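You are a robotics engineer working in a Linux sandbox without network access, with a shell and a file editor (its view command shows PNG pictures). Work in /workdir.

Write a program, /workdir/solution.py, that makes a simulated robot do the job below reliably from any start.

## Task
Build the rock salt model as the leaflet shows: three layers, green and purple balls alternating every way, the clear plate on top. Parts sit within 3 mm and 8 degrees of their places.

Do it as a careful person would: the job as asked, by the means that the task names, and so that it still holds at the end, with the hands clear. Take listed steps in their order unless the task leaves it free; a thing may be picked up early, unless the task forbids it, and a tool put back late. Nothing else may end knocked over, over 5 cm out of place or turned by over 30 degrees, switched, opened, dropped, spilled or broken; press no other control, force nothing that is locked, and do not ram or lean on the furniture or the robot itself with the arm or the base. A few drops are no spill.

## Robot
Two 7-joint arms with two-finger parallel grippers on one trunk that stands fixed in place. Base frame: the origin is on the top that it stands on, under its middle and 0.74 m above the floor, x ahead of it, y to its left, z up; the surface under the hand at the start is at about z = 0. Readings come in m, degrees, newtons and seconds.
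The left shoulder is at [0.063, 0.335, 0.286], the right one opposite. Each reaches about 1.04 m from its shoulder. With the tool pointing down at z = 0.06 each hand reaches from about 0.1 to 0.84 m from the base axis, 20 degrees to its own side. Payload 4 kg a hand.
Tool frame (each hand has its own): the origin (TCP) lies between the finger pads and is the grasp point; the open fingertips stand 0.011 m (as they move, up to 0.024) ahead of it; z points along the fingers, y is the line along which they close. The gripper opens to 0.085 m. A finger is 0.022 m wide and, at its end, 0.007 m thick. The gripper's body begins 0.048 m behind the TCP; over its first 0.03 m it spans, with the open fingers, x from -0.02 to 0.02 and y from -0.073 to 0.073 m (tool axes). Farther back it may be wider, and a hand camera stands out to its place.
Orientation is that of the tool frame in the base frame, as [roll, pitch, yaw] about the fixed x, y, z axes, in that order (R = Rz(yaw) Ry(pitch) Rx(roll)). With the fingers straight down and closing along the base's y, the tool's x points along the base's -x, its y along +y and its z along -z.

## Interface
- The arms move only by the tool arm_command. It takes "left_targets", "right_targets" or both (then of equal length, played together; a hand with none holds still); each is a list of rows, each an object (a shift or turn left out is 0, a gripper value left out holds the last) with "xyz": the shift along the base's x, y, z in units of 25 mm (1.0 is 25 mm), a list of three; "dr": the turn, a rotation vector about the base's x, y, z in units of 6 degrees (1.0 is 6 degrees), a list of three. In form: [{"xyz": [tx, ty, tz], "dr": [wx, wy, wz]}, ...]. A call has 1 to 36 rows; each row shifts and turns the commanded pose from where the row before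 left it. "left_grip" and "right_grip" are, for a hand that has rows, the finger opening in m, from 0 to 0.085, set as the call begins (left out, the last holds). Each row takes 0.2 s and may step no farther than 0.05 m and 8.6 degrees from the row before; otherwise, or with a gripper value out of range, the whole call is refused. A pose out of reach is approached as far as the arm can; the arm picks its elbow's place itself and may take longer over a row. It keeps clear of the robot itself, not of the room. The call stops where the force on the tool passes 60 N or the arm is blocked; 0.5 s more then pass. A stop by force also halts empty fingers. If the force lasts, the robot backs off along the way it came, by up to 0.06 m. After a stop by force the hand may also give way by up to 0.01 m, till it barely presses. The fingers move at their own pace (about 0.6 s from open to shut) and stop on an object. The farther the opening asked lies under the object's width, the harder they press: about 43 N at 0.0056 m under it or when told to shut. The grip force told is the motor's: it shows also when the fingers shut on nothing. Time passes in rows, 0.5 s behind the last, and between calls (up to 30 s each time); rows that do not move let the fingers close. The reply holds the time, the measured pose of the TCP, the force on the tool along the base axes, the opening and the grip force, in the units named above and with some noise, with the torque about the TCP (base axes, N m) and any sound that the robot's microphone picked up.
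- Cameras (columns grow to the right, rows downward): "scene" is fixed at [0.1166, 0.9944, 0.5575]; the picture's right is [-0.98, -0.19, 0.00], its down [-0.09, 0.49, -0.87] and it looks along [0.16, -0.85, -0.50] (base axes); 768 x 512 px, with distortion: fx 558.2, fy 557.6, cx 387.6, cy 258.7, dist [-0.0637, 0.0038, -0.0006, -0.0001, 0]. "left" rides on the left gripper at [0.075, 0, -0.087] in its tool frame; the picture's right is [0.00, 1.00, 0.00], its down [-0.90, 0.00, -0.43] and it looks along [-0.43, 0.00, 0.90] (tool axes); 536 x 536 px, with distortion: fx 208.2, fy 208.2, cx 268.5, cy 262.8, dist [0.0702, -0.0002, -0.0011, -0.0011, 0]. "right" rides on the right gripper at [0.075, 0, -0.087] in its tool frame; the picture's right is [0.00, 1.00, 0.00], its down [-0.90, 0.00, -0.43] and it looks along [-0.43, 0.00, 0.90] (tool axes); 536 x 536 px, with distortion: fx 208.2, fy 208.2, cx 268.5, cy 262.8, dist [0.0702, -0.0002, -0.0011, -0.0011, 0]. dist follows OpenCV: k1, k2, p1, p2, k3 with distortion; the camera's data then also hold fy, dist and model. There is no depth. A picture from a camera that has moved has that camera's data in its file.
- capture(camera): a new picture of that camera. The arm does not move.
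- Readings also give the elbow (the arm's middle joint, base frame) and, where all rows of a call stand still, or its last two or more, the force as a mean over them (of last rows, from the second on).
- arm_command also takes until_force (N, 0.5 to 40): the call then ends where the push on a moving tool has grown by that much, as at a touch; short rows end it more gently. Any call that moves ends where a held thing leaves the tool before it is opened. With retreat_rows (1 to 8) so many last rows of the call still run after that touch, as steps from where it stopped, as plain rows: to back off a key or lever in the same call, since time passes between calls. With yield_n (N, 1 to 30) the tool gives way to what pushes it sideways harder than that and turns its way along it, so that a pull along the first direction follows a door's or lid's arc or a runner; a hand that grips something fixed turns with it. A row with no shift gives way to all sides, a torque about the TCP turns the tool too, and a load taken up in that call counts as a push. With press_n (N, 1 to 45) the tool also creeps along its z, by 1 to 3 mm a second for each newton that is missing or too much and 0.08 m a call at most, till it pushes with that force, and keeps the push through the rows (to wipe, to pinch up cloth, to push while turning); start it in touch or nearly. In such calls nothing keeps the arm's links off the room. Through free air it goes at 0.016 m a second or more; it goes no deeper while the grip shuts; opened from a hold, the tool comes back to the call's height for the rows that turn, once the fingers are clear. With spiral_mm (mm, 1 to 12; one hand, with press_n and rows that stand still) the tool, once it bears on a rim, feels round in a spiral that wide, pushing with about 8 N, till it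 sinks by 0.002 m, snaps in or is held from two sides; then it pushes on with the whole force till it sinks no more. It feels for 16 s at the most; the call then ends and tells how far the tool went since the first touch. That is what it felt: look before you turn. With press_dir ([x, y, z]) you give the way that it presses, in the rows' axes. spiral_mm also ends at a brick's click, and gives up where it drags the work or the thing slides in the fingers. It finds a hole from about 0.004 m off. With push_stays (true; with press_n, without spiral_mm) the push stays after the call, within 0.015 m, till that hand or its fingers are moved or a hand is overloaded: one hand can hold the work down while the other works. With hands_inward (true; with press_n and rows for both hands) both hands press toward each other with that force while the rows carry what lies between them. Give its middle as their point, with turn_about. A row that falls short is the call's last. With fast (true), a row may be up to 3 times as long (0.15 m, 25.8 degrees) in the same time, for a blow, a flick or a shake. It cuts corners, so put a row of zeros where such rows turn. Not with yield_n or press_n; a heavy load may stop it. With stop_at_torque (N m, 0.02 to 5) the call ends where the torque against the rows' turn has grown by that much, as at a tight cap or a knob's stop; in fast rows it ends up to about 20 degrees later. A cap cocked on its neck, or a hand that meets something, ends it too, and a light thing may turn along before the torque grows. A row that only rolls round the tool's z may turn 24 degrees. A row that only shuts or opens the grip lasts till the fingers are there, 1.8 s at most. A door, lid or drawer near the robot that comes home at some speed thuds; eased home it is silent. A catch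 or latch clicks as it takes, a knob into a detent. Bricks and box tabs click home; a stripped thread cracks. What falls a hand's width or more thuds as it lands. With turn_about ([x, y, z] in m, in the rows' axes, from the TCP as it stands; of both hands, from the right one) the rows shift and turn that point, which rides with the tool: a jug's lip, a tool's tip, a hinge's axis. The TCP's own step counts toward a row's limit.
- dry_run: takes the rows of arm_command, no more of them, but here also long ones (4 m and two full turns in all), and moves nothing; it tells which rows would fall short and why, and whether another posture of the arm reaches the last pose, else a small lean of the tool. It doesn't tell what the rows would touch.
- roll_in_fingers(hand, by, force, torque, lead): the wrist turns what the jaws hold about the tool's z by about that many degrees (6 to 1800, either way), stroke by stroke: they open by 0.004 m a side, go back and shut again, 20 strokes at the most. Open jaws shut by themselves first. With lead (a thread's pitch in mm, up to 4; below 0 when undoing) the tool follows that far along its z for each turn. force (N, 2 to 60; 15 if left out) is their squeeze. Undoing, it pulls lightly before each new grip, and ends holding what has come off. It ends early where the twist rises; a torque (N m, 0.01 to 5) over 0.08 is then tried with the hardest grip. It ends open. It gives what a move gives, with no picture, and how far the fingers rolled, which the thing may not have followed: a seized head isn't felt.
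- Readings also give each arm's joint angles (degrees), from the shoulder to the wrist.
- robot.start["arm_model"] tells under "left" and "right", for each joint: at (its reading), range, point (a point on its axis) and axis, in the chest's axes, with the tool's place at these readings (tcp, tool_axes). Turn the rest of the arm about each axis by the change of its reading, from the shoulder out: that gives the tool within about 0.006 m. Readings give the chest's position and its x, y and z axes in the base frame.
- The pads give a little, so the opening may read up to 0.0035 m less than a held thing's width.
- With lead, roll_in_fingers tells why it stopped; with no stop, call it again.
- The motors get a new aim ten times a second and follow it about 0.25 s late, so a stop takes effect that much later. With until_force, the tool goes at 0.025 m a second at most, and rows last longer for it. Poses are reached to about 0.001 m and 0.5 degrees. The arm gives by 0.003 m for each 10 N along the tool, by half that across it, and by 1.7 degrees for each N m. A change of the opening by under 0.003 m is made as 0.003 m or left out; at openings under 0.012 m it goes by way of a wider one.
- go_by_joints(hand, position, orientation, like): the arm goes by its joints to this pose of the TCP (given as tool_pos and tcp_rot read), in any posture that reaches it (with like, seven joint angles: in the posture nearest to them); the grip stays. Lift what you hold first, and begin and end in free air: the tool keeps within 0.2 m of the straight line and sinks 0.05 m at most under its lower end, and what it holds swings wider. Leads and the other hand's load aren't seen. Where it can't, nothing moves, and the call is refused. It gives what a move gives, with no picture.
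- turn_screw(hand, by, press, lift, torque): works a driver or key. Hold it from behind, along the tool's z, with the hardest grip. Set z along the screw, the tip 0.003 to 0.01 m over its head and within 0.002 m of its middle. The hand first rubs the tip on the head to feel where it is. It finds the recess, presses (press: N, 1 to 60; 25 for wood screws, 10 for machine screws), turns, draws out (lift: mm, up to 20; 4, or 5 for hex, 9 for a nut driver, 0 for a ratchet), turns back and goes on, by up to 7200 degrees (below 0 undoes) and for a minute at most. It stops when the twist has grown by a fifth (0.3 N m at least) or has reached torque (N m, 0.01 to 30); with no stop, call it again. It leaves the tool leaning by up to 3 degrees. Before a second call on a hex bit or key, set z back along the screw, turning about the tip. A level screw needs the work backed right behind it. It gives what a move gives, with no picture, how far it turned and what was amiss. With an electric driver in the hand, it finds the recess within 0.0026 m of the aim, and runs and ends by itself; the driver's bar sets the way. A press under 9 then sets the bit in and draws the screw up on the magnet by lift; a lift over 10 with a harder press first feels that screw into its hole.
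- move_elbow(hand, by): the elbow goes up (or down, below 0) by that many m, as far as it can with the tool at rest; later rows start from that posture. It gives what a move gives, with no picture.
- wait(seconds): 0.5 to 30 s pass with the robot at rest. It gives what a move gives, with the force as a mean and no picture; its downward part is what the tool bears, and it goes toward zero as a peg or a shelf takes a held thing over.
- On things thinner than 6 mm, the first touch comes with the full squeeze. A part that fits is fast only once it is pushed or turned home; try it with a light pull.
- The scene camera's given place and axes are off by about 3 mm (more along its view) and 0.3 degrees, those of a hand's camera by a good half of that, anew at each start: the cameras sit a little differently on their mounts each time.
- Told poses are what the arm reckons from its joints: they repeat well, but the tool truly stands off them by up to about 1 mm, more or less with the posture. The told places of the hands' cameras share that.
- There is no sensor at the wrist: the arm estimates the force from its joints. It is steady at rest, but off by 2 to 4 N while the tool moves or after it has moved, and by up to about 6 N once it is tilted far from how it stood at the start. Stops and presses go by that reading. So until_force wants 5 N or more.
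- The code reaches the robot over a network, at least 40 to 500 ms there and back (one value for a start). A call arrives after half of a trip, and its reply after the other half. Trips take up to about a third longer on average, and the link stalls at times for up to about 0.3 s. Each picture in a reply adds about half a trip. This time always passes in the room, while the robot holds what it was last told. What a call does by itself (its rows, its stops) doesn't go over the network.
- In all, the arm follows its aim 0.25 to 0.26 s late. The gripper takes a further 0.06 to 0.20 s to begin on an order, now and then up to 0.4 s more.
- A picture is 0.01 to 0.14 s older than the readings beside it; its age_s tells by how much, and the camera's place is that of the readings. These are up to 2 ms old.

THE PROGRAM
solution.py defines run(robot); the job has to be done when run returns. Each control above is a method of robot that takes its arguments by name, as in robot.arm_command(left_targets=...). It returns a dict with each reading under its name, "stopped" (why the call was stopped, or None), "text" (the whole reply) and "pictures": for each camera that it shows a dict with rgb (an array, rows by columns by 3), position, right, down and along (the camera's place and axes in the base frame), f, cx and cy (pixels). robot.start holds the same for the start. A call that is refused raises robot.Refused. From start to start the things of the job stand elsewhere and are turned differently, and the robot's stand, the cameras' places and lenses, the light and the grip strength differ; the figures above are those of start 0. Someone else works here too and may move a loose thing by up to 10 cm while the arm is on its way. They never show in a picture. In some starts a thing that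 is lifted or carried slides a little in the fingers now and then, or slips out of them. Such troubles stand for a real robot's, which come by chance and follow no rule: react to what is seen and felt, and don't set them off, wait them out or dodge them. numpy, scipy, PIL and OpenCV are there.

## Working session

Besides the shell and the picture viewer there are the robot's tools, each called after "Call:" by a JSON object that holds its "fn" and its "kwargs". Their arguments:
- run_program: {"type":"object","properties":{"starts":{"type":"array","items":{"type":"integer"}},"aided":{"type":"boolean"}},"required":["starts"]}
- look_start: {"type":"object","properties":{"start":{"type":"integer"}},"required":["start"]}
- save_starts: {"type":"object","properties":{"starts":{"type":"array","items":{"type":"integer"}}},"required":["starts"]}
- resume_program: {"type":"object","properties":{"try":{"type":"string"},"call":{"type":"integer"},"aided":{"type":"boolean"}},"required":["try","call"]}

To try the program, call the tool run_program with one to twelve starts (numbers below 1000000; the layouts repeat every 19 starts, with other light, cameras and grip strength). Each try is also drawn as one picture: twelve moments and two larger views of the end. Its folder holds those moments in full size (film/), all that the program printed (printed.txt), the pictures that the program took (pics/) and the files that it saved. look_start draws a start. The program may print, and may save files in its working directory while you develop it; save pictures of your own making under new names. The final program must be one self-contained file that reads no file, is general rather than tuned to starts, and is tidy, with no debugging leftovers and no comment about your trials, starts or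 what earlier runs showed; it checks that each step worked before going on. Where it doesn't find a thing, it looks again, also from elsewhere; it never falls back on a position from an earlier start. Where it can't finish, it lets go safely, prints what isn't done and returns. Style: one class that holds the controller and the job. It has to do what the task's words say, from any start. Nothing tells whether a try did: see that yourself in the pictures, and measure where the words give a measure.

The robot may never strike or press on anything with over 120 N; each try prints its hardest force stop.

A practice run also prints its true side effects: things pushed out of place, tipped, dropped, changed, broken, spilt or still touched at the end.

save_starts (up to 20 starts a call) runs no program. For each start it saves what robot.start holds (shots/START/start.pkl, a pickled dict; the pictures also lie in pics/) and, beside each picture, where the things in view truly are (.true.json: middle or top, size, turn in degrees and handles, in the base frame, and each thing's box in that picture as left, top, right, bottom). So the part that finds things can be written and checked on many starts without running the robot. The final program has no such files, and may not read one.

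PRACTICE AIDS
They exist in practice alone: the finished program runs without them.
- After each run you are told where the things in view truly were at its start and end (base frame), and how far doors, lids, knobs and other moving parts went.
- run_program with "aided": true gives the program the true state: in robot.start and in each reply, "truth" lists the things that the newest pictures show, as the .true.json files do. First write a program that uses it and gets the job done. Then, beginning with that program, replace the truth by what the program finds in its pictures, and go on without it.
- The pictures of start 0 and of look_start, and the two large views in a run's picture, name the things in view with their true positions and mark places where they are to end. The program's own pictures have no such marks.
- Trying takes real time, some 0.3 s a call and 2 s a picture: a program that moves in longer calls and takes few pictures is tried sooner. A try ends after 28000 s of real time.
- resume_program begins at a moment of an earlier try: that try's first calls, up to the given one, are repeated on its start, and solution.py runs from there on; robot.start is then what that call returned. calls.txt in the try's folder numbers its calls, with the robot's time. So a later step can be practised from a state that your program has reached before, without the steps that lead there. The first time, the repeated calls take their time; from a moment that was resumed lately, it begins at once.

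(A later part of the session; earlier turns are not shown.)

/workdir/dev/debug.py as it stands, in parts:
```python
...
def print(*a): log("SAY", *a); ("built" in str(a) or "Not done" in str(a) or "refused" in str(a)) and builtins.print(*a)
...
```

Call:
{"fn": "run_program", "kwargs": {"starts": [100,101,102,103,104,105,106,107,108,109,110,111], "aided": false}}

```text
start 100: the program ran to its end; ended at 718 s after 387 calls; force stops 0; side effects: none; picture: runs/025_start100/film.png
truly, at the start (base frame, m): lattice base middle [0.339, 0.141, 0.083], turned -87.0 degrees; green chloride ball middle [0.137, 0.134, 0.022], turned -22.0 degrees; purple sodium ball middle [0.361, -0.06, 0.022], turned 26.0 degrees; green chloride ball middle [0.229, -0.037, 0.034], turned -42.0 degrees; purple sodium ball middle [0.275, -0.255, 0.022], turned 164.0 degrees; purple sodium ball middle [0.353, 0.014, 0.022], turned 25.0 degrees; green chloride ball middle [0.204, 0.074, 0.022], turned -167.0 degrees; purple sodium ball middle [0.345, 0.36, 0.022], turned -161.0 degrees; green chloride ball middle [0.154, 0.363, 0.022], turned -118.0 degrees; purple sodium ball middle [0.136, 0.212, 0.022], turned -14.0 degrees; green chloride ball middle [0.321, 0.259, 0.022], turned -119.0 degrees; purple sodium ball middle [0.214, 0.225, 0.022], turned 54.0 degrees; top plate middle [0.137, -0.187, 0.014], turned 73.0 degrees; leaflet middle [0.563, 0.108, 0.133], turned -83.0 degrees; peg board middle [0.245, -0.03, 0.014], turned -90.0 degrees; peg board middle [0.245, 0.39, 0.014], turned -90.0 degrees
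truly, at the end (base frame, m): lattice base middle [0.374, 0.153, 0.083], turned -87.0 degrees; green chloride ball middle [0.397, 0.132, 0.042], turned 155.0 degrees; purple sodium ball middle [0.351, 0.174, 0.086], turned 125.0 degrees; green chloride ball middle [0.353, 0.129, 0.086], turned -16.0 degrees; purple sodium ball middle [0.397, 0.132, 0.086], turned 92.0 degrees; purple sodium ball middle [0.353, 0.13, 0.042], turned 109.0 degrees; green chloride ball middle [0.395, 0.176, 0.086], turned 134.0 degrees; purple sodium ball middle [0.354, 0.129, 0.13], turned 94.0 degrees; green chloride ball middle [0.398, 0.132, 0.13], turned 3.0 degrees; green chloride ball middle [0.351, 0.173, 0.13], turned 80.0 degrees; purple sodium ball middle [0.394, 0.176, 0.13], turned 62.0 degrees; green chloride ball middle [0.351, 0.173, 0.042], turned -32.0 degrees; purple sodium ball middle [0.395, 0.176, 0.042], turned 160.0 degrees; top plate middle [0.374, 0.152, 0.165], turned 3.0 degrees; collection rack middle [0.305, -0.755, 0.042], turned -90.0 degrees; peg board middle [0.245, 0.39, 0.014], turned -90.0 degrees
purple: in place
green: in place
green: in place
purple: in place
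purple: in place
green: in place
green: in place
purple: in place
purple: in place
purple: in place
green: in place
green: in place
plate: in place
The model is built.

start 101: the program ran to its end; ended at 540 s after 309 calls; force stops 0; side effects: none; picture: runs/025_start101/film.png
truly, at the start (base frame, m): lattice base middle [0.271, 0.167, 0.083], turned 131.0 degrees; green chloride ball middle [0.196, -0.064, 0.022], turned 1.0 degrees; purple sodium ball middle [0.216, -0.266, 0.022], turned -93.0 degrees; green chloride ball middle [0.249, 0.03, 0.034], turned -179.0 degrees; purple sodium ball middle [0.396, 0.028, 0.022], turned -177.0 degrees; purple sodium ball middle [0.408, 0.319, 0.022], turned -75.0 degrees; green chloride ball middle [0.379, -0.073, 0.022], turned -107.0 degrees; purple sodium ball middle [0.379, 0.488, 0.022], turned -158.0 degrees; green chloride ball middle [0.4, 0.083, 0.022], turned 11.0 degrees; green chloride ball middle [0.277, 0.522, 0.022], turned 14.0 degrees; purple sodium ball middle [0.296, 0.415, 0.034], turned -19.0 degrees; green chloride ball middle [0.408, 0.24, 0.022], turned -154.0 degrees; purple sodium ball middle [0.422, 0.361, 0.022], turned 132.0 degrees; top plate middle [0.253, -0.193, 0.014], turned 10.0 degrees; peg board middle [0.293, -0.043, 0.014], turned -91.0 degrees; leaflet middle [0.562, 0.264, 0.133], turned -91.0 degrees
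truly, at the end (base frame, m): lattice base middle [0.271, 0.167, 0.083], turned 131.0 degrees; green chloride ball middle [0.272, 0.198, 0.086], turned -169.0 degrees; purple sodium ball middle [0.269, 0.136, 0.13], turned 113.0 degrees; green chloride ball middle [0.302, 0.164, 0.042], turned 71.0 degrees; purple sodium ball middle [0.272, 0.198, 0.042], turned 98.0 degrees; purple sodium ball middle [0.239, 0.169, 0.086], turned 101.0 degrees; green chloride ball middle [0.268, 0.136, 0.086], turned -165.0 degrees; purple sodium ball middle [0.269, 0.135, 0.042], turned 68.0 degrees; green chloride ball middle [0.24, 0.169, 0.042], turned -101.0 degrees; green chloride ball middle [0.24, 0.168, 0.13], turned 167.0 degrees; purple sodium ball middle [0.272, 0.198, 0.13], turned 81.0 degrees; green chloride ball middle [0.302, 0.165, 0.13], turned -7.0 degrees; purple sodium ball middle [0.301, 0.165, 0.086], turned 45.0 degrees; top plate middle [0.271, 0.166, 0.165], turned 131.0 degrees; collection rack middle [0.355, -0.755, 0.042], turned -90.0 degrees; manifold lid middle [0.245, -0.755, 0.016], turned -90.0 degrees
green: in place
purple: in place
green: in place
purple: in place
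green: in place
green: in place
purple: in place
purple: in place
green: in place
purple: in place
purple: in place
green: in place
plate: in place
The model is built.

start 102: the program ran to its end; ended at 665 s after 368 calls; force stops 0; side effects: none; picture: runs/025_start102/film.png
truly, at the start (base frame, m): lattice base middle [0.255, 0.18, 0.083], turned -90.0 degrees; green chloride ball middle [0.346, -0.082, 0.022], turned 82.0 degrees; purple sodium ball middle [0.164, 0.118, 0.022], turned -167.0 degrees; green chloride ball middle [0.149, 0.169, 0.022], turned 73.0 degrees; purple sodium ball middle [0.201, -0.27, 0.022], turned -59.0 degrees; purple sodium ball middle [0.146, 0.284, 0.022], turned 108.0 degrees; green chloride ball middle [0.338, -0.186, 0.022], turned -22.0 degrees; purple sodium ball middle [0.215, 0.283, 0.022], turned 8.0 degrees; green chloride ball middle [0.356, 0.142, 0.022], turned -165.0 degrees; green chloride ball middle [0.223, 0.434, 0.034], turned -49.0 degrees; purple sodium ball middle [0.166, 0.525, 0.022], turned -12.0 degrees; green chloride ball middle [0.361, 0.436, 0.022], turned -110.0 degrees; purple sodium ball middle [0.275, 0.527, 0.022], turned -54.0 degrees; top plate middle [0.121, 0.022, 0.014], turned 102.0 degrees; leaflet middle [0.546, 0.055, 0.133], turned -99.0 degrees; peg board middle [0.283, 0.005, 0.014], turned -95.0 degrees
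truly, at the end (base frame, m): lattice base middle [0.255, 0.18, 0.083], turned -90.0 degrees; green chloride ball middle [0.277, 0.202, 0.086], turned -35.0 degrees; purple sodium ball middle [0.277, 0.202, 0.042], turned -86.0 degrees; green chloride ball middle [0.277, 0.158, 0.042], turned 71.0 degrees; purple sodium ball middle [0.233, 0.202, 0.086], turned -53.0 degrees; purple sodium ball middle [0.233, 0.158, 0.13], turned -41.0 degrees; green chloride ball middle [0.232, 0.158, 0.086], turned 177.0 degrees; purple sodium ball middle [0.233, 0.158, 0.042], turned -159.0 degrees; green chloride ball middle [0.233, 0.202, 0.042], turned -165.0 degrees; green chloride ball middle [0.232, 0.202, 0.13], turned 104.0 degrees; purple sodium ball middle [0.277, 0.202, 0.13], turned 34.0 degrees; green chloride ball middle [0.277, 0.158, 0.13], turned 160.0 degrees; purple sodium ball middle [0.277, 0.158, 0.086], turned 102.0 degrees; top plate middle [0.254, 0.18, 0.165], turned -91.0 degrees; collection rack middle [0.305, -0.755, 0.042], turned -90.0 degrees; peg board middle [0.259, 0.407, 0.014], turned -92.0 degrees
green: in place
green: in place
purple: in place
purple: in place
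green: in place
green: in place
purple: in place
purple: in place
green: in place
purple: in place
green: in place
purple: in place
plate: in place
The model is built.

start 103: the program ran to its end; ended at 1168 s after 509 calls; force stops 0; side effects: none; picture: runs/025_start103/film.png
truly, at the start (base frame, m): lattice base middle [0.282, 0.086, 0.083], turned 170.0 degrees; green chloride ball middle [0.273, -0.2, 0.034], turned -90.0 degrees; purple sodium ball middle [0.404, 0.02, 0.022], turned 47.0 degrees; green chloride ball middle [0.399, -0.07, 0.022], turned -3.0 degrees; purple sodium ball middle [0.191, -0.335, 0.022], turned -94.0 degrees; purple sodium ball middle [0.216, -0.168, 0.022], turned -93.0 degrees; green chloride ball middle [0.168, 0.113, 0.022], turned 49.0 degrees; purple sodium ball middle [0.402, 0.398, 0.022], turned -39.0 degrees; green chloride ball middle [0.374, 0.315, 0.022], turned -5.0 degrees; green chloride ball middle [0.247, 0.433, 0.022], turned -122.0 degrees; purple sodium ball middle [0.2, -0.041, 0.022], turned 24.0 degrees; green chloride ball middle [0.179, 0.387, 0.022], turned 18.0 degrees; purple sodium ball middle [0.196, 0.323, 0.022], turned -142.0 degrees; top plate middle [0.278, -0.377, 0.014], turned 23.0 degrees; leaflet middle [0.586, 0.079, 0.133], turned -74.0 degrees; peg board middle [0.301, -0.12, 0.014], turned -88.0 degrees
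truly, at the end (base frame, m): lattice base middle [0.282, 0.086, 0.083], turned 170.0 degrees; purple sodium ball middle [0.3, 0.06, 0.042], turned 43.0 degrees; green chloride ball middle [0.307, 0.104, 0.042], turned 102.0 degrees; purple sodium ball middle [0.299, 0.059, 0.13], turned 171.0 degrees; purple sodium ball middle [0.307, 0.103, 0.086], turned 89.0 degrees; green chloride ball middle [0.256, 0.068, 0.042], turned 45.0 degrees; purple sodium ball middle [0.256, 0.068, 0.086], turned 135.0 degrees; green chloride ball middle [0.299, 0.06, 0.086], turned -73.0 degrees; green chloride ball middle [0.263, 0.111, 0.086], turned -49.0 degrees; purple sodium ball middle [0.264, 0.111, 0.042], turned 112.0 degrees; green chloride ball middle [0.256, 0.068, 0.13], turned -170.0 degrees; purple sodium ball middle [0.264, 0.111, 0.13], turned -38.0 degrees; top plate middle [0.278, -0.377, 0.014], turned 23.0 degrees; collection rack middle [0.355, -0.855, 0.042], turned -90.0 degrees; peg board middle [0.295, 0.29, 0.014], turned -90.0 degrees
purple: in place
green: in place
green: in place
purple: in place
purple: in place
purple: in place
green: not held
green: in place
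green: in place
purple: in place
purple: in place
green: in place
Not done: 11 of the 12 balls are on the rods, and the top plate is not.

start 104: the program ran to its end; ended at 535 s after 306 calls; force stops 0; side effects: none; picture: runs/025_start104/film.png
truly, at the start (base frame, m): lattice base middle [0.406, 0.033, 0.083], turned 2.0 degrees; green chloride ball middle [0.28, -0.086, 0.022], turned 52.0 degrees; purple sodium ball middle [0.221, -0.015, 0.022], turned -100.0 degrees; green chloride ball middle [0.462, -0.236, 0.022], turned 112.0 degrees; purple sodium ball middle [0.376, -0.134, 0.034], turned 139.0 degrees; purple sodium ball middle [0.427, -0.099, 0.022], turned -43.0 degrees; green chloride ball middle [0.266, -0.169, 0.022], turned 7.0 degrees; purple sodium ball middle [0.25, 0.063, 0.022], turned 110.0 degrees; green chloride ball middle [0.227, 0.147, 0.022], turned 50.0 degrees; green chloride ball middle [0.449, 0.235, 0.022], turned 63.0 degrees; purple sodium ball middle [0.335, 0.147, 0.022], turned 61.0 degrees; green chloride ball middle [0.264, 0.34, 0.022], turned -169.0 degrees; purple sodium ball middle [0.269, 0.285, 0.022], turned -13.0 degrees; top plate middle [0.398, -0.364, 0.014], turned 49.0 degrees; peg board middle [0.345, -0.18, 0.014], turned -90.0 degrees; leaflet middle [0.625, 0.062, 0.133], turned -79.0 degrees
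truly, at the end (base frame, m): lattice base middle [0.406, 0.033, 0.083], turned 2.0 degrees; green chloride ball middle [0.383, 0.055, 0.086], turned -114.0 degrees; purple sodium ball middle [0.429, 0.012, 0.13], turned 173.0 degrees; green chloride ball middle [0.384, 0.011, 0.042], turned -143.0 degrees; purple sodium ball middle [0.427, 0.055, 0.086], turned 114.0 degrees; purple sodium ball middle [0.428, 0.011, 0.042], turned 119.0 degrees; green chloride ball middle [0.426, 0.056, 0.13], turned 67.0 degrees; purple sodium ball middle [0.383, 0.055, 0.042], turned -153.0 degrees; green chloride ball middle [0.426, 0.056, 0.042], turned 150.0 degrees; green chloride ball middle [0.428, 0.012, 0.086], turned -10.0 degrees; purple sodium ball middle [0.383, 0.054, 0.13], turned -42.0 degrees; green chloride ball middle [0.384, 0.011, 0.13], turned 73.0 degrees; purple sodium ball middle [0.384, 0.01, 0.086], turned -76.0 degrees; top plate middle [0.405, 0.033, 0.165], turned 2.0 degrees
green: in place
purple: in place
purple: in place
green: in place
purple: in place
purple: in place
green: in place
green: in place
green: in place
purple: in place
purple: in place
green: in place
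plate: in place
The model is built.

start 105: the program ran to its end; ended at 745 s after 417 calls; force stops 0; side effects: none; picture: runs/025_start105/film.png
truly, at the start (base frame, m): lattice base middle [0.335, 0.063, 0.083], turned 89.0 degrees; green chloride ball middle [0.146, 0.012, 0.022], turned -11.0 degrees; purple sodium ball middle [0.122, 0.057, 0.022], turned 173.0 degrees; green chloride ball middle [0.296, -0.352, 0.022], turned -91.0 degrees; purple sodium ball middle [0.334, 0.181, 0.022], turned -109.0 degrees; purple sodium ball middle [0.162, -0.36, 0.022], turned 80.0 degrees; green chloride ball middle [0.333, -0.119, 0.022], turned -88.0 degrees; purple sodium ball middle [0.212, 0.436, 0.022], turned 79.0 degrees; green chloride ball middle [0.373, -0.064, 0.022], turned -137.0 degrees; green chloride ball middle [0.165, 0.386, 0.022], turned -9.0 degrees; purple sodium ball middle [0.141, 0.21, 0.022], turned -102.0 degrees; green chloride ball middle [0.321, 0.227, 0.022], turned 7.0 degrees; purple sodium ball middle [0.156, 0.136, 0.022], turned -106.0 degrees; top plate middle [0.053, -0.188, 0.014], turned -100.0 degrees; leaflet middle [0.554, 0.131, 0.133], turned -91.0 degrees; peg board middle [0.245, -0.13, 0.014], turned -90.0 degrees
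truly, at the end (base frame, m): lattice base middle [0.335, 0.063, 0.083], turned 89.0 degrees; green chloride ball middle [0.357, 0.085, 0.086], turned -101.0 degrees; purple sodium ball middle [0.314, 0.085, 0.086], turned -32.0 degrees; green chloride ball middle [0.313, 0.086, 0.13], turned 89.0 degrees; purple sodium ball middle [0.357, 0.085, 0.042], turned -33.0 degrees; purple sodium ball middle [0.357, 0.085, 0.13], turned 121.0 degrees; green chloride ball middle [0.313, 0.042, 0.086], turned -59.0 degrees; purple sodium ball middle [0.313, 0.042, 0.13], turned -93.0 degrees; green chloride ball middle [0.356, 0.041, 0.042], turned 24.0 degrees; green chloride ball middle [0.357, 0.042, 0.13], turned -74.0 degrees; purple sodium ball middle [0.356, 0.041, 0.086], turned -148.0 degrees; green chloride ball middle [0.313, 0.086, 0.042], turned 135.0 degrees; purple sodium ball middle [0.312, 0.042, 0.042], turned -91.0 degrees; top plate middle [0.336, 0.064, 0.165], turned -91.0 degrees; collection rack middle [0.305, -0.855, 0.042], turned -90.0 degrees
purple: in place
purple: in place
green: in place
green: in place
purple: in place
green: in place
green: in place
purple: in place
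green: in place
purple: in place
green: in place
purple: in place
plate: in place
The model is built.

start 106: the program ran to its end; ended at 814 s after 418 calls; force stops 0; side effects: none; picture: runs/025_start106/film.png
truly, at the start (base frame, m): lattice base middle [0.333, 0.166, 0.083], turned -88.0 degrees; green chloride ball middle [0.469, 0.06, 0.022], turned 128.0 degrees; purple sodium ball middle [0.28, -0.247, 0.022], turned 42.0 degrees; green chloride ball middle [0.351, -0.259, 0.022], turned -168.0 degrees; purple sodium ball middle [0.451, -0.039, 0.022], turned -21.0 degrees; purple sodium ball middle [0.355, -0.026, 0.034], turned 26.0 degrees; green chloride ball middle [0.408, -0.146, 0.022], turned 92.0 degrees; purple sodium ball middle [0.443, 0.29, 0.022], turned 13.0 degrees; green chloride ball middle [0.317, 0.441, 0.022], turned 135.0 degrees; green chloride ball middle [0.217, 0.139, 0.022], turned 45.0 degrees; purple sodium ball middle [0.346, 0.349, 0.034], turned -74.0 degrees; green chloride ball middle [0.267, 0.291, 0.022], turned -60.0 degrees; purple sodium ball middle [0.267, 0.342, 0.022], turned -132.0 degrees; top plate middle [0.111, 0.012, 0.014], turned -100.0 degrees; leaflet middle [0.655, 0.182, 0.133], turned -87.0 degrees; peg board middle [0.351, -0.046, 0.014], turned -101.0 degrees
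truly, at the end (base frame, m): lattice base middle [0.333, 0.166, 0.083], turned -88.0 degrees; green chloride ball middle [0.356, 0.144, 0.042], turned -56.0 degrees; purple sodium ball middle [0.353, 0.189, 0.13], turned 154.0 degrees; green chloride ball middle [0.356, 0.145, 0.13], turned -17.0 degrees; purple sodium ball middle [0.354, 0.189, 0.042], turned 103.0 degrees; purple sodium ball middle [0.312, 0.143, 0.042], turned -156.0 degrees; green chloride ball middle [0.354, 0.189, 0.086], turned -9.0 degrees; purple sodium ball middle [0.356, 0.145, 0.086], turned -54.0 degrees; green chloride ball middle [0.309, 0.187, 0.13], turned -74.0 degrees; green chloride ball middle [0.31, 0.187, 0.042], turned 137.0 degrees; purple sodium ball middle [0.309, 0.187, 0.086], turned 16.0 degrees; green chloride ball middle [0.312, 0.143, 0.086], turned -27.0 degrees; purple sodium ball middle [0.312, 0.142, 0.13], turned 112.0 degrees; top plate middle [0.333, 0.166, 0.165], turned -88.0 degrees; collection rack middle [0.405, -0.805, 0.042], turned -90.0 degrees; peg board middle [0.345, 0.34, 0.014], turned -90.0 degrees
purple: in place
green: in place
green: in place
purple: in place
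green: in place
green: in place
purple: in place
purple: not held
purple: not held
purple: in place
green: in place
purple: in place
green: in place
purple: in place
plate: in place
The model is built.

start 107: the program ran to its end; ended at 691 s after 387 calls; force stops 0; side effects: none; picture: runs/025_start107/film.png
truly, at the start (base frame, m): lattice base middle [0.456, 0.029, 0.083], turned -114.0 degrees; green chloride ball middle [0.46, 0.212, 0.022], turned 133.0 degrees; purple sodium ball middle [0.232, -0.176, 0.022], turned 179.0 degrees; green chloride ball middle [0.258, -0.229, 0.022], turned 93.0 degrees; purple sodium ball middle [0.426, -0.233, 0.022], turned -107.0 degrees; purple sodium ball middle [0.408, -0.156, 0.022], turned -87.0 degrees; green chloride ball middle [0.325, -0.14, 0.034], turned 19.0 degrees; purple sodium ball middle [0.299, 0.378, 0.022], turned 17.0 degrees; green chloride ball middle [0.289, 0.146, 0.022], turned -171.0 degrees; green chloride ball middle [0.237, 0.143, 0.022], turned 93.0 degrees; purple sodium ball middle [0.23, 0.012, 0.022], turned -178.0 degrees; green chloride ball middle [0.245, 0.351, 0.022], turned 35.0 degrees; purple sodium ball middle [0.223, 0.101, 0.022], turned 87.0 degrees; top plate middle [0.205, -0.327, 0.014], turned -133.0 degrees; peg board middle [0.345, -0.18, 0.014], turned -90.0 degrees; peg board middle [0.342, 0.249, 0.014], turned -87.0 degrees
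truly, at the end (base frame, m): lattice base middle [0.456, 0.029, 0.083], turned -114.0 degrees; green chloride ball middle [0.427, 0.017, 0.086], turned -46.0 degrees; purple sodium ball middle [0.427, 0.017, 0.042], turned -30.0 degrees; green chloride ball middle [0.467, 0.0, 0.042], turned 178.0 degrees; purple sodium ball middle [0.467, -0.001, 0.086], turned -13.0 degrees; purple sodium ball middle [0.485, 0.04, 0.13], turned 173.0 degrees; green chloride ball middle [0.444, 0.058, 0.042], turned -148.0 degrees; purple sodium ball middle [0.427, 0.017, 0.13], turned 30.0 degrees; green chloride ball middle [0.484, 0.04, 0.086], turned -179.0 degrees; green chloride ball middle [0.445, 0.058, 0.13], turned 99.0 degrees; purple sodium ball middle [0.485, 0.04, 0.042], turned 118.0 degrees; green chloride ball middle [0.467, -0.001, 0.13], turned 175.0 degrees; purple sodium ball middle [0.444, 0.058, 0.086], turned 165.0 degrees; top plate middle [0.456, 0.028, 0.165], turned 157.0 degrees
purple: in place
green: in place
green: in place
purple: in place
green: in place
purple: in place
green: in place
purple: in place
green: in place
purple: in place
purple: in place
green: in place
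plate: in place
The model is built.

start 108: the program ran to its end; ended at 653 s after 353 calls; force stops 0; side effects: none; picture: runs/025_start108/film.png
truly, at the start (base frame, m): lattice base middle [0.287, 0.008, 0.083], turned 84.0 degrees; green chloride ball middle [0.166, -0.133, 0.022], turned -115.0 degrees; purple sodium ball middle [0.398, -0.073, 0.022], turned -172.0 degrees; green chloride ball middle [0.389, -0.15, 0.016], turned 87.0 degrees; purple sodium ball middle [0.371, -0.288, 0.022], turned -12.0 degrees; purple sodium ball middle [0.243, -0.335, 0.022], turned 165.0 degrees; green chloride ball middle [0.283, -0.11, 0.022], turned -30.0 degrees; purple sodium ball middle [0.171, 0.139, 0.022], turned 14.0 degrees; green chloride ball middle [0.388, 0.135, 0.022], turned -132.0 degrees; green chloride ball middle [0.222, 0.202, 0.022], turned 97.0 degrees; purple sodium ball middle [0.386, 0.076, 0.022], turned -10.0 degrees; green chloride ball middle [0.375, 0.279, 0.022], turned 9.0 degrees; purple sodium ball middle [0.218, 0.149, 0.022], turned -91.0 degrees; top plate middle [0.416, -0.384, 0.014], turned 174.0 degrees; leaflet middle [0.625, -0.1, 0.133], turned -93.0 degrees; peg board middle [0.295, 0.19, 0.014], turned -90.0 degrees
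truly, at the end (base frame, m): lattice base middle [0.287, 0.008, 0.083], turned 84.0 degrees; green chloride ball middle [0.31, 0.028, 0.086], turned 48.0 degrees; purple sodium ball middle [0.266, 0.033, 0.086], turned 10.0 degrees; green chloride ball middle [0.267, 0.032, 0.13], turned -67.0 degrees; purple sodium ball middle [0.311, 0.029, 0.13], turned 41.0 degrees; purple sodium ball middle [0.263, -0.012, 0.13], turned -110.0 degrees; green chloride ball middle [0.262, -0.012, 0.086], turned 160.0 degrees; purple sodium ball middle [0.31, 0.028, 0.042], turned -86.0 degrees; green chloride ball middle [0.267, 0.033, 0.042], turned 49.0 degrees; green chloride ball middle [0.306, -0.016, 0.042], turned 53.0 degrees; purple sodium ball middle [0.262, -0.011, 0.042], turned -10.0 degrees; green chloride ball middle [0.307, -0.016, 0.13], turned -87.0 degrees; purple sodium ball middle [0.307, -0.015, 0.086], turned 38.0 degrees; top plate middle [0.287, 0.009, 0.165], turned 85.0 degrees
green: in place
purple: in place
purple: in place
green: in place
purple: in place
purple: in place
green: in place
green: in place
green: in place
purple: in place
purple: in place
green: in place
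plate: in place
The model is built.

start 109: the program ran to its end; ended at 689 s after 342 calls; force stops 0; side effects: none; picture: runs/025_start109/film.png
truly, at the start (base frame, m): lattice base middle [0.291, 0.049, 0.083], turned 84.0 degrees; green chloride ball middle [0.168, -0.365, 0.022], turned 79.0 degrees; purple sodium ball middle [0.336, -0.321, 0.022], turned -17.0 degrees; green chloride ball middle [0.123, -0.142, 0.022], turned 128.0 degrees; purple sodium ball middle [0.253, -0.138, 0.034], turned -147.0 degrees; purple sodium ball middle [0.237, -0.181, 0.034], turned 102.0 degrees; green chloride ball middle [0.153, 0.057, 0.022], turned 55.0 degrees; purple sodium ball middle [0.256, 0.366, 0.022], turned 66.0 degrees; green chloride ball middle [0.354, 0.21, 0.022], turned -169.0 degrees; green chloride ball middle [0.151, -0.078, 0.022], turned 88.0 degrees; purple sodium ball middle [0.342, 0.287, 0.022], turned -79.0 degrees; green chloride ball middle [0.172, -0.01, 0.022], turned 151.0 degrees; purple sodium ball middle [0.14, 0.196, 0.022], turned 54.0 degrees; top plate middle [0.365, -0.247, 0.014], turned -104.0 degrees; leaflet middle [0.559, 0.079, 0.133], turned -97.0 degrees; peg board middle [0.245, -0.18, 0.014], turned -90.0 degrees
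truly, at the end (base frame, m): lattice base middle [0.291, 0.049, 0.083], turned 84.0 degrees; green chloride ball middle [0.271, 0.073, 0.13], turned -64.0 degrees; purple sodium ball middle [0.272, 0.073, 0.086], turned 122.0 degrees; green chloride ball middle [0.31, 0.025, 0.13], turned 48.0 degrees; purple sodium ball middle [0.266, 0.03, 0.042], turned 49.0 degrees; purple sodium ball middle [0.311, 0.025, 0.086], turned -146.0 degrees; green chloride ball middle [0.311, 0.025, 0.042], turned -121.0 degrees; purple sodium ball middle [0.266, 0.03, 0.13], turned 152.0 degrees; green chloride ball middle [0.272, 0.073, 0.042], turned 32.0 degrees; green chloride ball middle [0.267, 0.03, 0.086], turned -3.0 degrees; purple sodium ball middle [0.315, 0.069, 0.042], turned 1.0 degrees; green chloride ball middle [0.315, 0.069, 0.086], turned -37.0 degrees; purple sodium ball middle [0.315, 0.069, 0.13], turned 122.0 degrees; top plate middle [0.291, 0.049, 0.165], turned 175.0 degrees
green: in place
green: in place
purple: in place
purple: in place
purple: in place
green: in place
green: in place
purple: in place
purple: in place
purple: in place
green: in place
green: in place
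plate: in place
The model is built.

start 110: the program ran to its end; ended at 715 s after 371 calls; force stops 0; side effects: none; picture: runs/025_start110/film.png
truly, at the start (base frame, m): lattice base middle [0.33, 0.126, 0.083], turned 96.0 degrees; green chloride ball middle [0.172, 0.042, 0.022], turned -99.0 degrees; purple sodium ball middle [0.263, -0.24, 0.022], turned 133.0 degrees; green chloride ball middle [0.204, -0.278, 0.022], turned -23.0 degrees; purple sodium ball middle [0.214, 0.182, 0.022], turned 128.0 degrees; purple sodium ball middle [0.26, -0.07, 0.034], turned 30.0 degrees; green chloride ball middle [0.378, -0.219, 0.022], turned 0.0 degrees; purple sodium ball middle [0.276, 0.483, 0.022], turned 112.0 degrees; green chloride ball middle [0.219, 0.128, 0.022], turned -169.0 degrees; green chloride ball middle [0.193, 0.271, 0.022], turned 39.0 degrees; purple sodium ball middle [0.356, 0.359, 0.022], turned -105.0 degrees; green chloride ball middle [0.39, 0.277, 0.022], turned -63.0 degrees; purple sodium ball middle [0.218, 0.389, 0.022], turned -41.0 degrees; top plate middle [0.353, -0.298, 0.014], turned -159.0 degrees; leaflet middle [0.544, 0.02, 0.133], turned -83.0 degrees; peg board middle [0.239, -0.111, 0.014], turned -107.0 degrees
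truly, at the end (base frame, m): lattice base middle [0.33, 0.126, 0.083], turned 96.0 degrees; green chloride ball middle [0.306, 0.145, 0.13], turned 77.0 degrees; purple sodium ball middle [0.354, 0.106, 0.086], turned 68.0 degrees; green chloride ball middle [0.349, 0.15, 0.086], turned 2.0 degrees; purple sodium ball middle [0.349, 0.15, 0.042], turned 3.0 degrees; purple sodium ball middle [0.31, 0.102, 0.042], turned -70.0 degrees; green chloride ball middle [0.355, 0.106, 0.042], turned 23.0 degrees; purple sodium ball middle [0.306, 0.146, 0.086], turned -55.0 degrees; green chloride ball middle [0.306, 0.146, 0.042], turned 43.0 degrees; green chloride ball middle [0.355, 0.106, 0.13], turned 36.0 degrees; purple sodium ball middle [0.35, 0.151, 0.13], turned -40.0 degrees; green chloride ball middle [0.31, 0.102, 0.086], turned -141.0 degrees; purple sodium ball middle [0.311, 0.101, 0.13], turned -175.0 degrees; top plate middle [0.33, 0.126, 0.165], turned -83.0 degrees; collection rack middle [0.355, -0.805, 0.042], turned -90.0 degrees; peg board middle [0.295, 0.34, 0.014], turned -90.0 degrees
green: in place
purple: in place
purple: in place
green: in place
purple: in place
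green: in place
green: in place
purple: in place
purple: in place
green: in place
purple: in place
green: in place
plate: in place
The model is built.

start 111: the program ran to its end; ended at 606 s after 333 calls; force stops 0; side effects: none; picture: runs/025_start111/film.png
truly, at the start (base frame, m): lattice base middle [0.384, -0.049, 0.083], turned -73.0 degrees; green chloride ball middle [0.427, -0.256, 0.022], turned 105.0 degrees; purple sodium ball middle [0.38, -0.468, 0.022], turned 117.0 degrees; green chloride ball middle [0.223, -0.114, 0.022], turned -81.0 degrees; purple sodium ball middle [0.326, -0.173, 0.022], turned -16.0 degrees; purple sodium ball middle [0.428, -0.324, 0.022], turned 70.0 degrees; green chloride ball middle [0.341, -0.326, 0.034], turned -47.0 degrees; purple sodium ball middle [0.257, 0.208, 0.022], turned -90.0 degrees; green chloride ball middle [0.31, 0.183, 0.034], turned 115.0 degrees; green chloride ball middle [0.446, 0.124, 0.022], turned 134.0 degrees; purple sodium ball middle [0.357, 0.267, 0.022], turned -160.0 degrees; green chloride ball middle [0.421, 0.219, 0.022], turned -139.0 degrees; purple sodium ball middle [0.228, 0.116, 0.022], turned -127.0 degrees; top plate middle [0.147, -0.446, 0.014], turned 24.0 degrees; leaflet middle [0.589, -0.168, 0.133], turned -91.0 degrees; peg board middle [0.345, -0.28, 0.014], turned -90.0 degrees
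truly, at the end (base frame, m): lattice base middle [0.384, -0.049, 0.083], turned -73.0 degrees; green chloride ball middle [0.369, -0.076, 0.086], turned -179.0 degrees; purple sodium ball middle [0.399, -0.021, 0.042], turned -156.0 degrees; green chloride ball middle [0.411, -0.064, 0.042], turned -155.0 degrees; purple sodium ball middle [0.369, -0.077, 0.042], turned -38.0 degrees; purple sodium ball middle [0.369, -0.076, 0.13], turned -154.0 degrees; green chloride ball middle [0.411, -0.064, 0.13], turned -104.0 degrees; purple sodium ball middle [0.411, -0.064, 0.086], turned 75.0 degrees; green chloride ball middle [0.398, -0.021, 0.086], turned 113.0 degrees; green chloride ball middle [0.356, -0.034, 0.042], turned -126.0 degrees; purple sodium ball middle [0.399, -0.021, 0.13], turned 111.0 degrees; green chloride ball middle [0.356, -0.034, 0.13], turned -34.0 degrees; purple sodium ball middle [0.356, -0.034, 0.086], turned -49.0 degrees; top plate middle [0.383, -0.049, 0.165], turned -73.0 degrees; peg board middle [0.345, -0.28, 0.014], turned -90.0 degrees
green: in place
purple: in place
green: in place
purple: in place
green: in place
purple: in place
purple: in place
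green: in place
green: in place
purple: in place
purple: in place
green: in place
plate: in place
The model is built.
```

View /workdir/runs/025_start103/film.png

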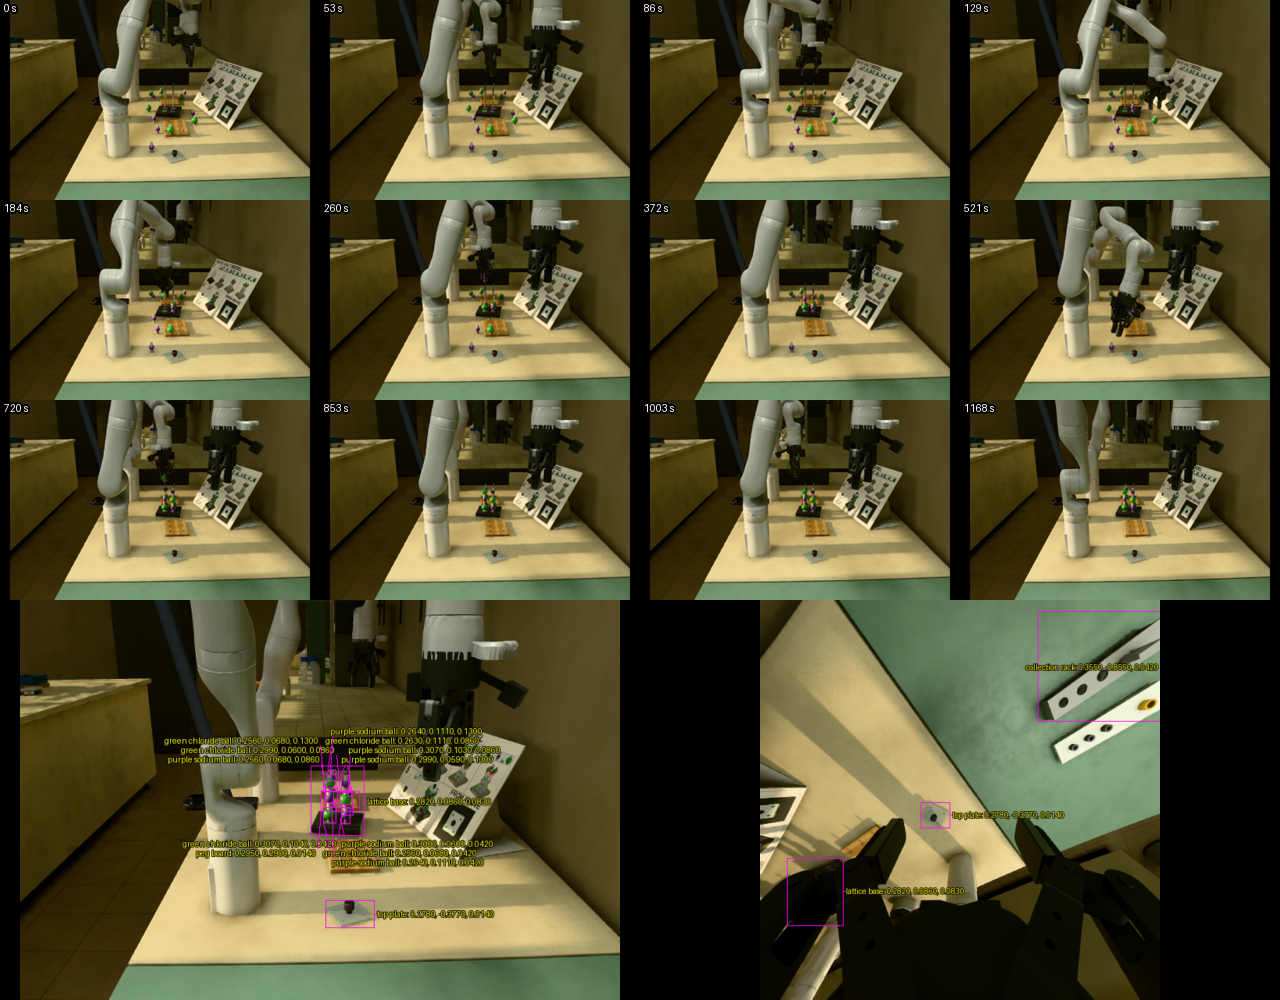

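```bash
cd /workdir && ls runs/025_start103 runs/025_start103/film && ls runs/025_start103/pics | wc -l && head -5 runs/025_start103/calls.txt && cat runs/025_start103/printed.txt
```

```text
runs/025_start103:
calls.txt
film
film.png
pics
printed.txt
solution.py

runs/025_start103/film:
00_0s.png
01_53s.png
02_86s.png
03_129s.png
04_184s.png
05_260s.png
06_372s.png
07_521s.png
08_720s.png
09_853s.png
10_1003s.png
11_1168s.png
334
1 5.6 s arm_command
2 13.6 s arm_command
3 16.1 s arm_command
4 16.3 s capture
5 20.7 s arm_command
purple: in place
green: in place
green: in place
purple: in place
purple: in place
purple: in place
green: not held
green: in place
green: in place
purple: in place
purple: in place
green: in place
Not done: 11 of the 12 balls are on the rods, and the top plate is not.
```

```bash
cd /workdir && ls runs/025_start103/pics | head -4; ls runs/025_start103/pics | grep png | tr '\n' ' ' | cut -c1-3000; echo; grep -n -v "arm_command\|capture" runs/025_start103/calls.txt | head -20; cat runs/025_start103/pics/$(ls runs/025_start103/pics | grep json | sed -n 10p) | head -c 700
```

```text
000_left.json
000_left.png
000_right.json
000_right.png
000_left.png 000_right.png 000_scene.png 006_right.png 009_right.png 011_right.png 015_left.png 018_left.png 020_left.png 023_left.png 026_left.png 029_left.png 034_right.png 037_right.png 040_right.png 043_right.png 045_right.png 049_right.png 056_right.png 060_right.png 066_right.png 068_right.png 071_right.png 074_right.png 080_right.png 084_right.png 090_right.png 093_right.png 095_right.png 098_right.png 105_right.png 108_right.png 113_right.png 116_right.png 118_right.png 121_right.png 128_right.png 131_right.png 136_right.png 140_left.png 142_left.png 145_left.png 152_left.png 157_left.png 162_left.png 165_left.png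 167_left.png 170_left.png 177_left.png 180_left.png 185_left.png 188_left.png 190_left.png 193_left.png 201_left.png 203_left.png 210_left.png 212_left.png 216_right.png 222_right.png 224_right.png 226_right.png 230_left.png 232_left.png 234_left.png 236_left.png 239_left.png 242_left.png 248_left.png 251_left.png 257_left.png 259_left.png 261_left.png 264_left.png 271_left.png 274_left.png 279_left.png 282_left.png 285_left.png 288_left.png 295_left.png 305_left.png 307_left.png 310_left.png 315_left.png 318_left.png 324_left.png 327_left.png 329_left.png 332_left.png 338_left.png 348_left.png 350_left.png 353_left.png 358_left.png 363_left.png 368_left.png 371_left.png 373_left.png 376_left.png 384_left.png 393_left.png 395_left.png 398_left.png 405_left.png 408_left.png 413_left.png 416_left.png 418_left.png 420_left.png 423_left.png 426_right.png 428_right.png 430_right.png 432_right.png 436_left.png 438_left.png 440_left.png 442_left.png 444_left.png 446_left.png 449_right.png 451_right.png 453_right.png 457_left.png 459_left.png 461_left.png 463_left.png 465_left.png 471_left.png 474_left.png 477_right.png 479_right.png 481_right.png 483_right.png 486_left.png 489_left.png 491_left.png 493_left.png 495_left.png 497_left.png 500_right.png 502_right.png 504_right.png 508_left.png 510_left.png 512_left.png 517_left.png 519_left.png 521_left.png 523_left.png 526_right.png 529_right.png 531_right.png 533_right.png 536_left.png 538_left.png 540_left.png 542_left.png 544_left.png 546_left.png 550_right.png 552_right.png 554_right.png 560_left.png 562_left.png 564_left.png 

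172:172 352.0 s move_elbow
173:173 356.6 s go_by_joints
182:182 384.2 s move_elbow
183:183 391.7 s go_by_joints
240:240 517.5 s move_elbow
252:252 535.6 s move_elbow
282:282 588.6 s move_elbow
293:293 607.4 s move_elbow
324:324 662.2 s move_elbow
336:336 681.1 s move_elbow
417:417 888.4 s move_elbow
418:418 892.9 s go_by_joints
460:460 1018.0 s move_elbow
461:461 1023.6 s go_by_joints
501:501 1140.2 s move_elbow
502:502 1145.9 s go_by_joints
{"position": [0.213, 0.0686, 0.3179], "right": [-0.2147, 0.9767, 0.0013], "down": [0.8825, 0.1934, 0.4286], "along": [0.4184, 0.0932, -0.9035], "f": 208.2, "cx": 268.5, "cy": 262.8, "fy": 208.2, "dist": [0.0702, -0.0002, -0.0011, -0.0011, 0], "model": "radial", "age_s": 0.104}
```

```bash
cd /workdir && cat > dev/mont.py <<'EOF'
import sys,glob,cv2,numpy as np
run=sys.argv[1]; ns=sys.argv[3:]; cols=int(sys.argv[2])
ims=[]
for n in ns:
    f=glob.glob(f'runs/{run}/pics/{int(n):03d}_*.png')[0]; im=cv2.imread(f); im=cv2.resize(im,(536,536))
    cv2.putText(im,f.split('/')[-1],(5,18),0,0.6,(0,255,255),2); ims.append(im)
while len(ims)%cols: ims.append(ims[0]*0)
cv2.imwrite('/tmp/m.png',np.vstack([np.hstack(ims[i:i+cols]) for i in range(0,len(ims),cols)]))
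EOF
python dev/mont.py 025_start103 3 188 190 193 201 203 210 212 230 232
```

```text
(no output)
```

View /tmp/m.png

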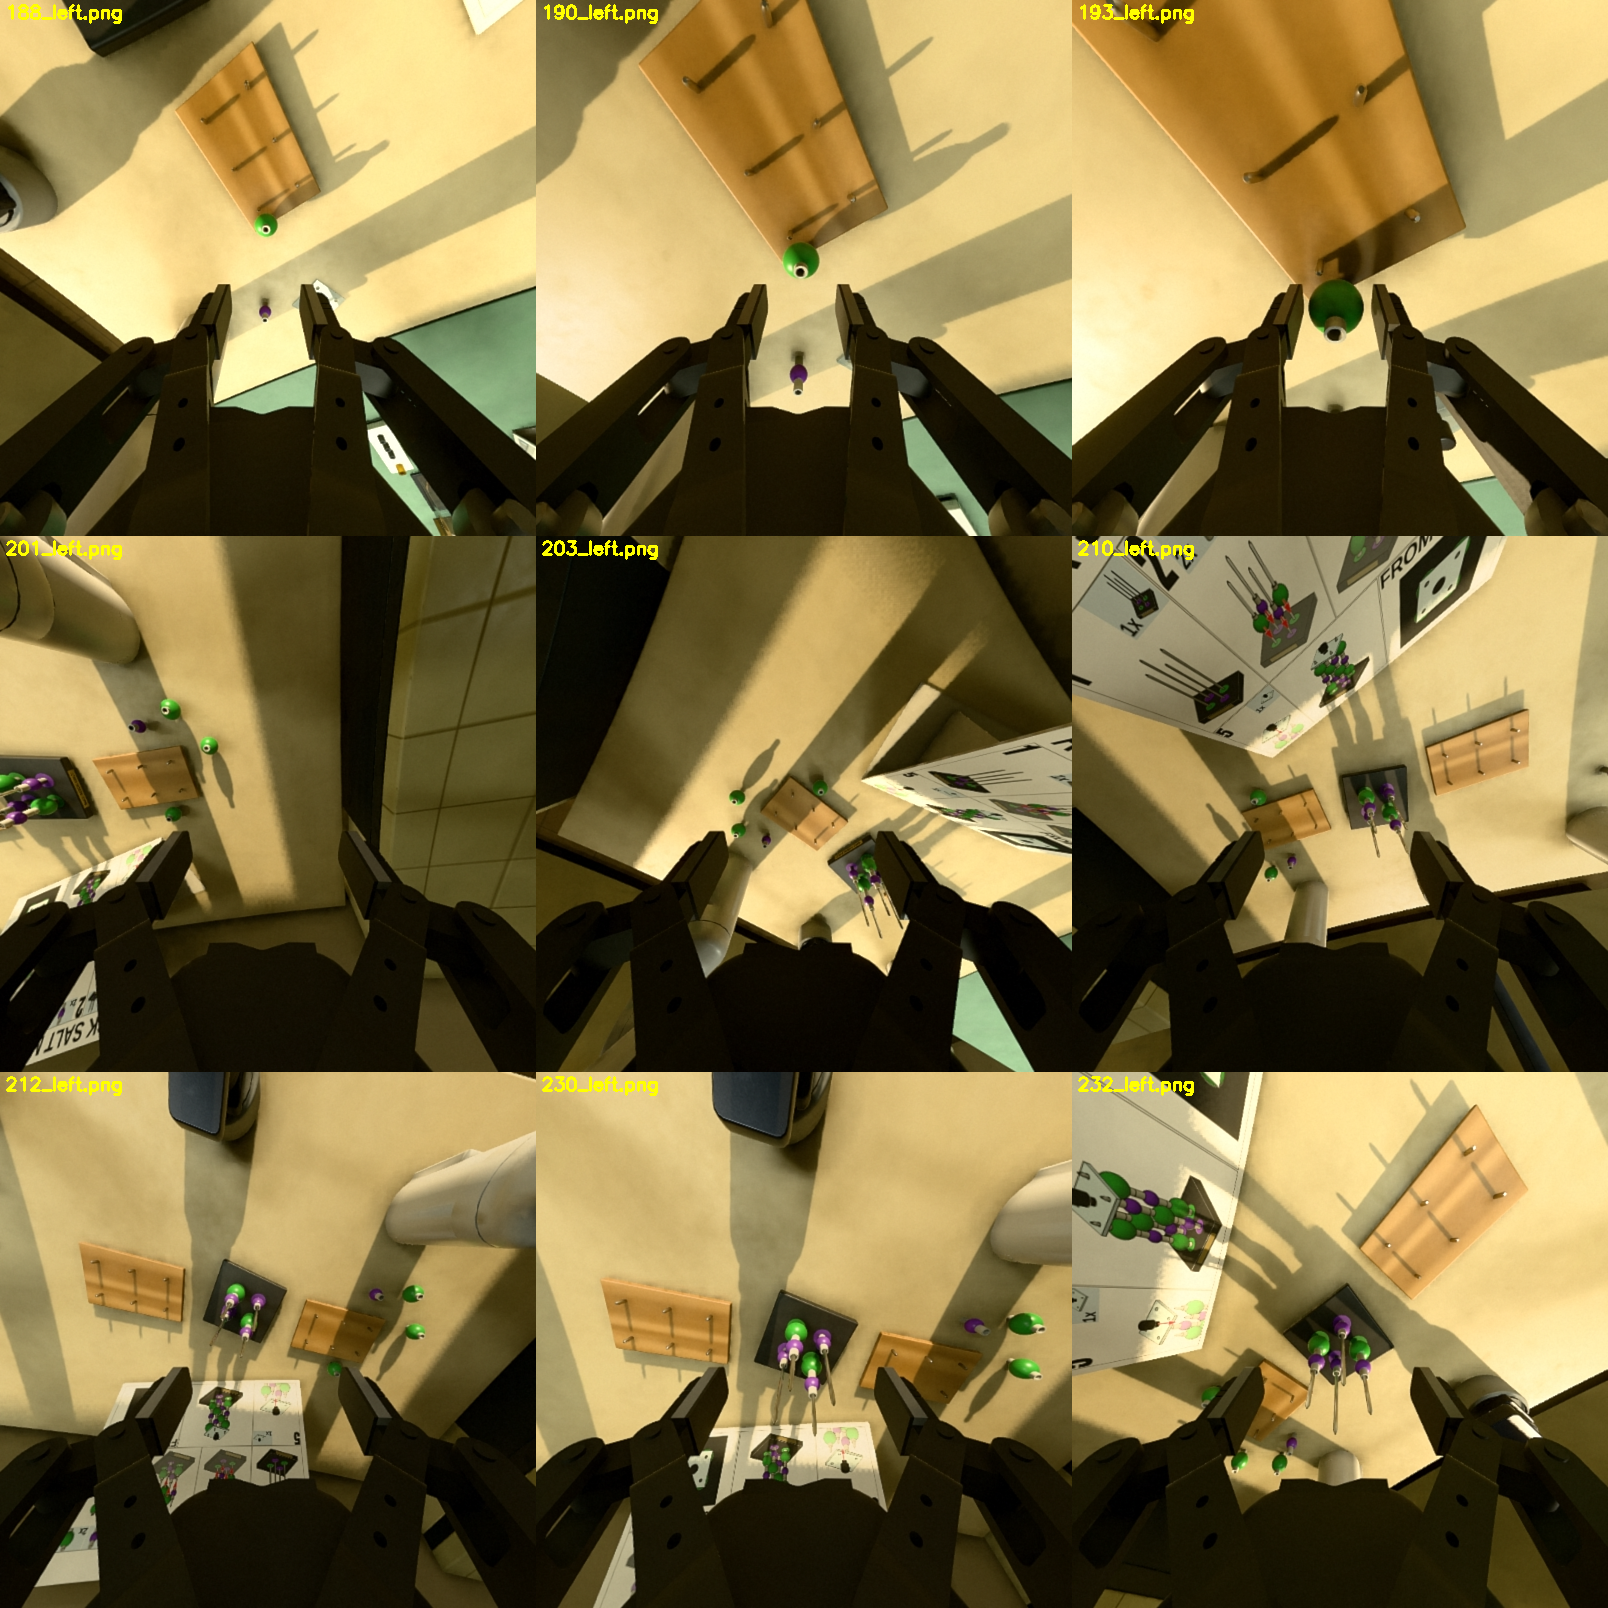

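```bash
cd /workdir && python dev/mont.py 025_start103 3 216 222 224 226 449 451 453 444 446; sed -n 165,176p runs/025_start103/calls.txt; python - <<'EOF'
import cv2,numpy as np
a=[cv2.imread(f'/workdir/runs/025_start103/film/{n}.png') for n in ('05_260s','06_372s','10_1003s','11_1168s')]
print(a[0].shape)
cv2.imwrite('/tmp/m2.png',np.vstack([np.hstack(a[:2]),np.hstack(a[2:])]))
EOF
```

```text
165 333.3 s arm_command
166 338.6 s arm_command
167 338.8 s capture
168 343.8 s arm_command
169 344.0 s capture
170 347.0 s arm_command
171 349.3 s arm_command
172 352.0 s move_elbow
173 356.6 s go_by_joints
174 359.2 s arm_command
175 359.3 s capture
176 364.8 s arm_command
(400, 640, 3)
```

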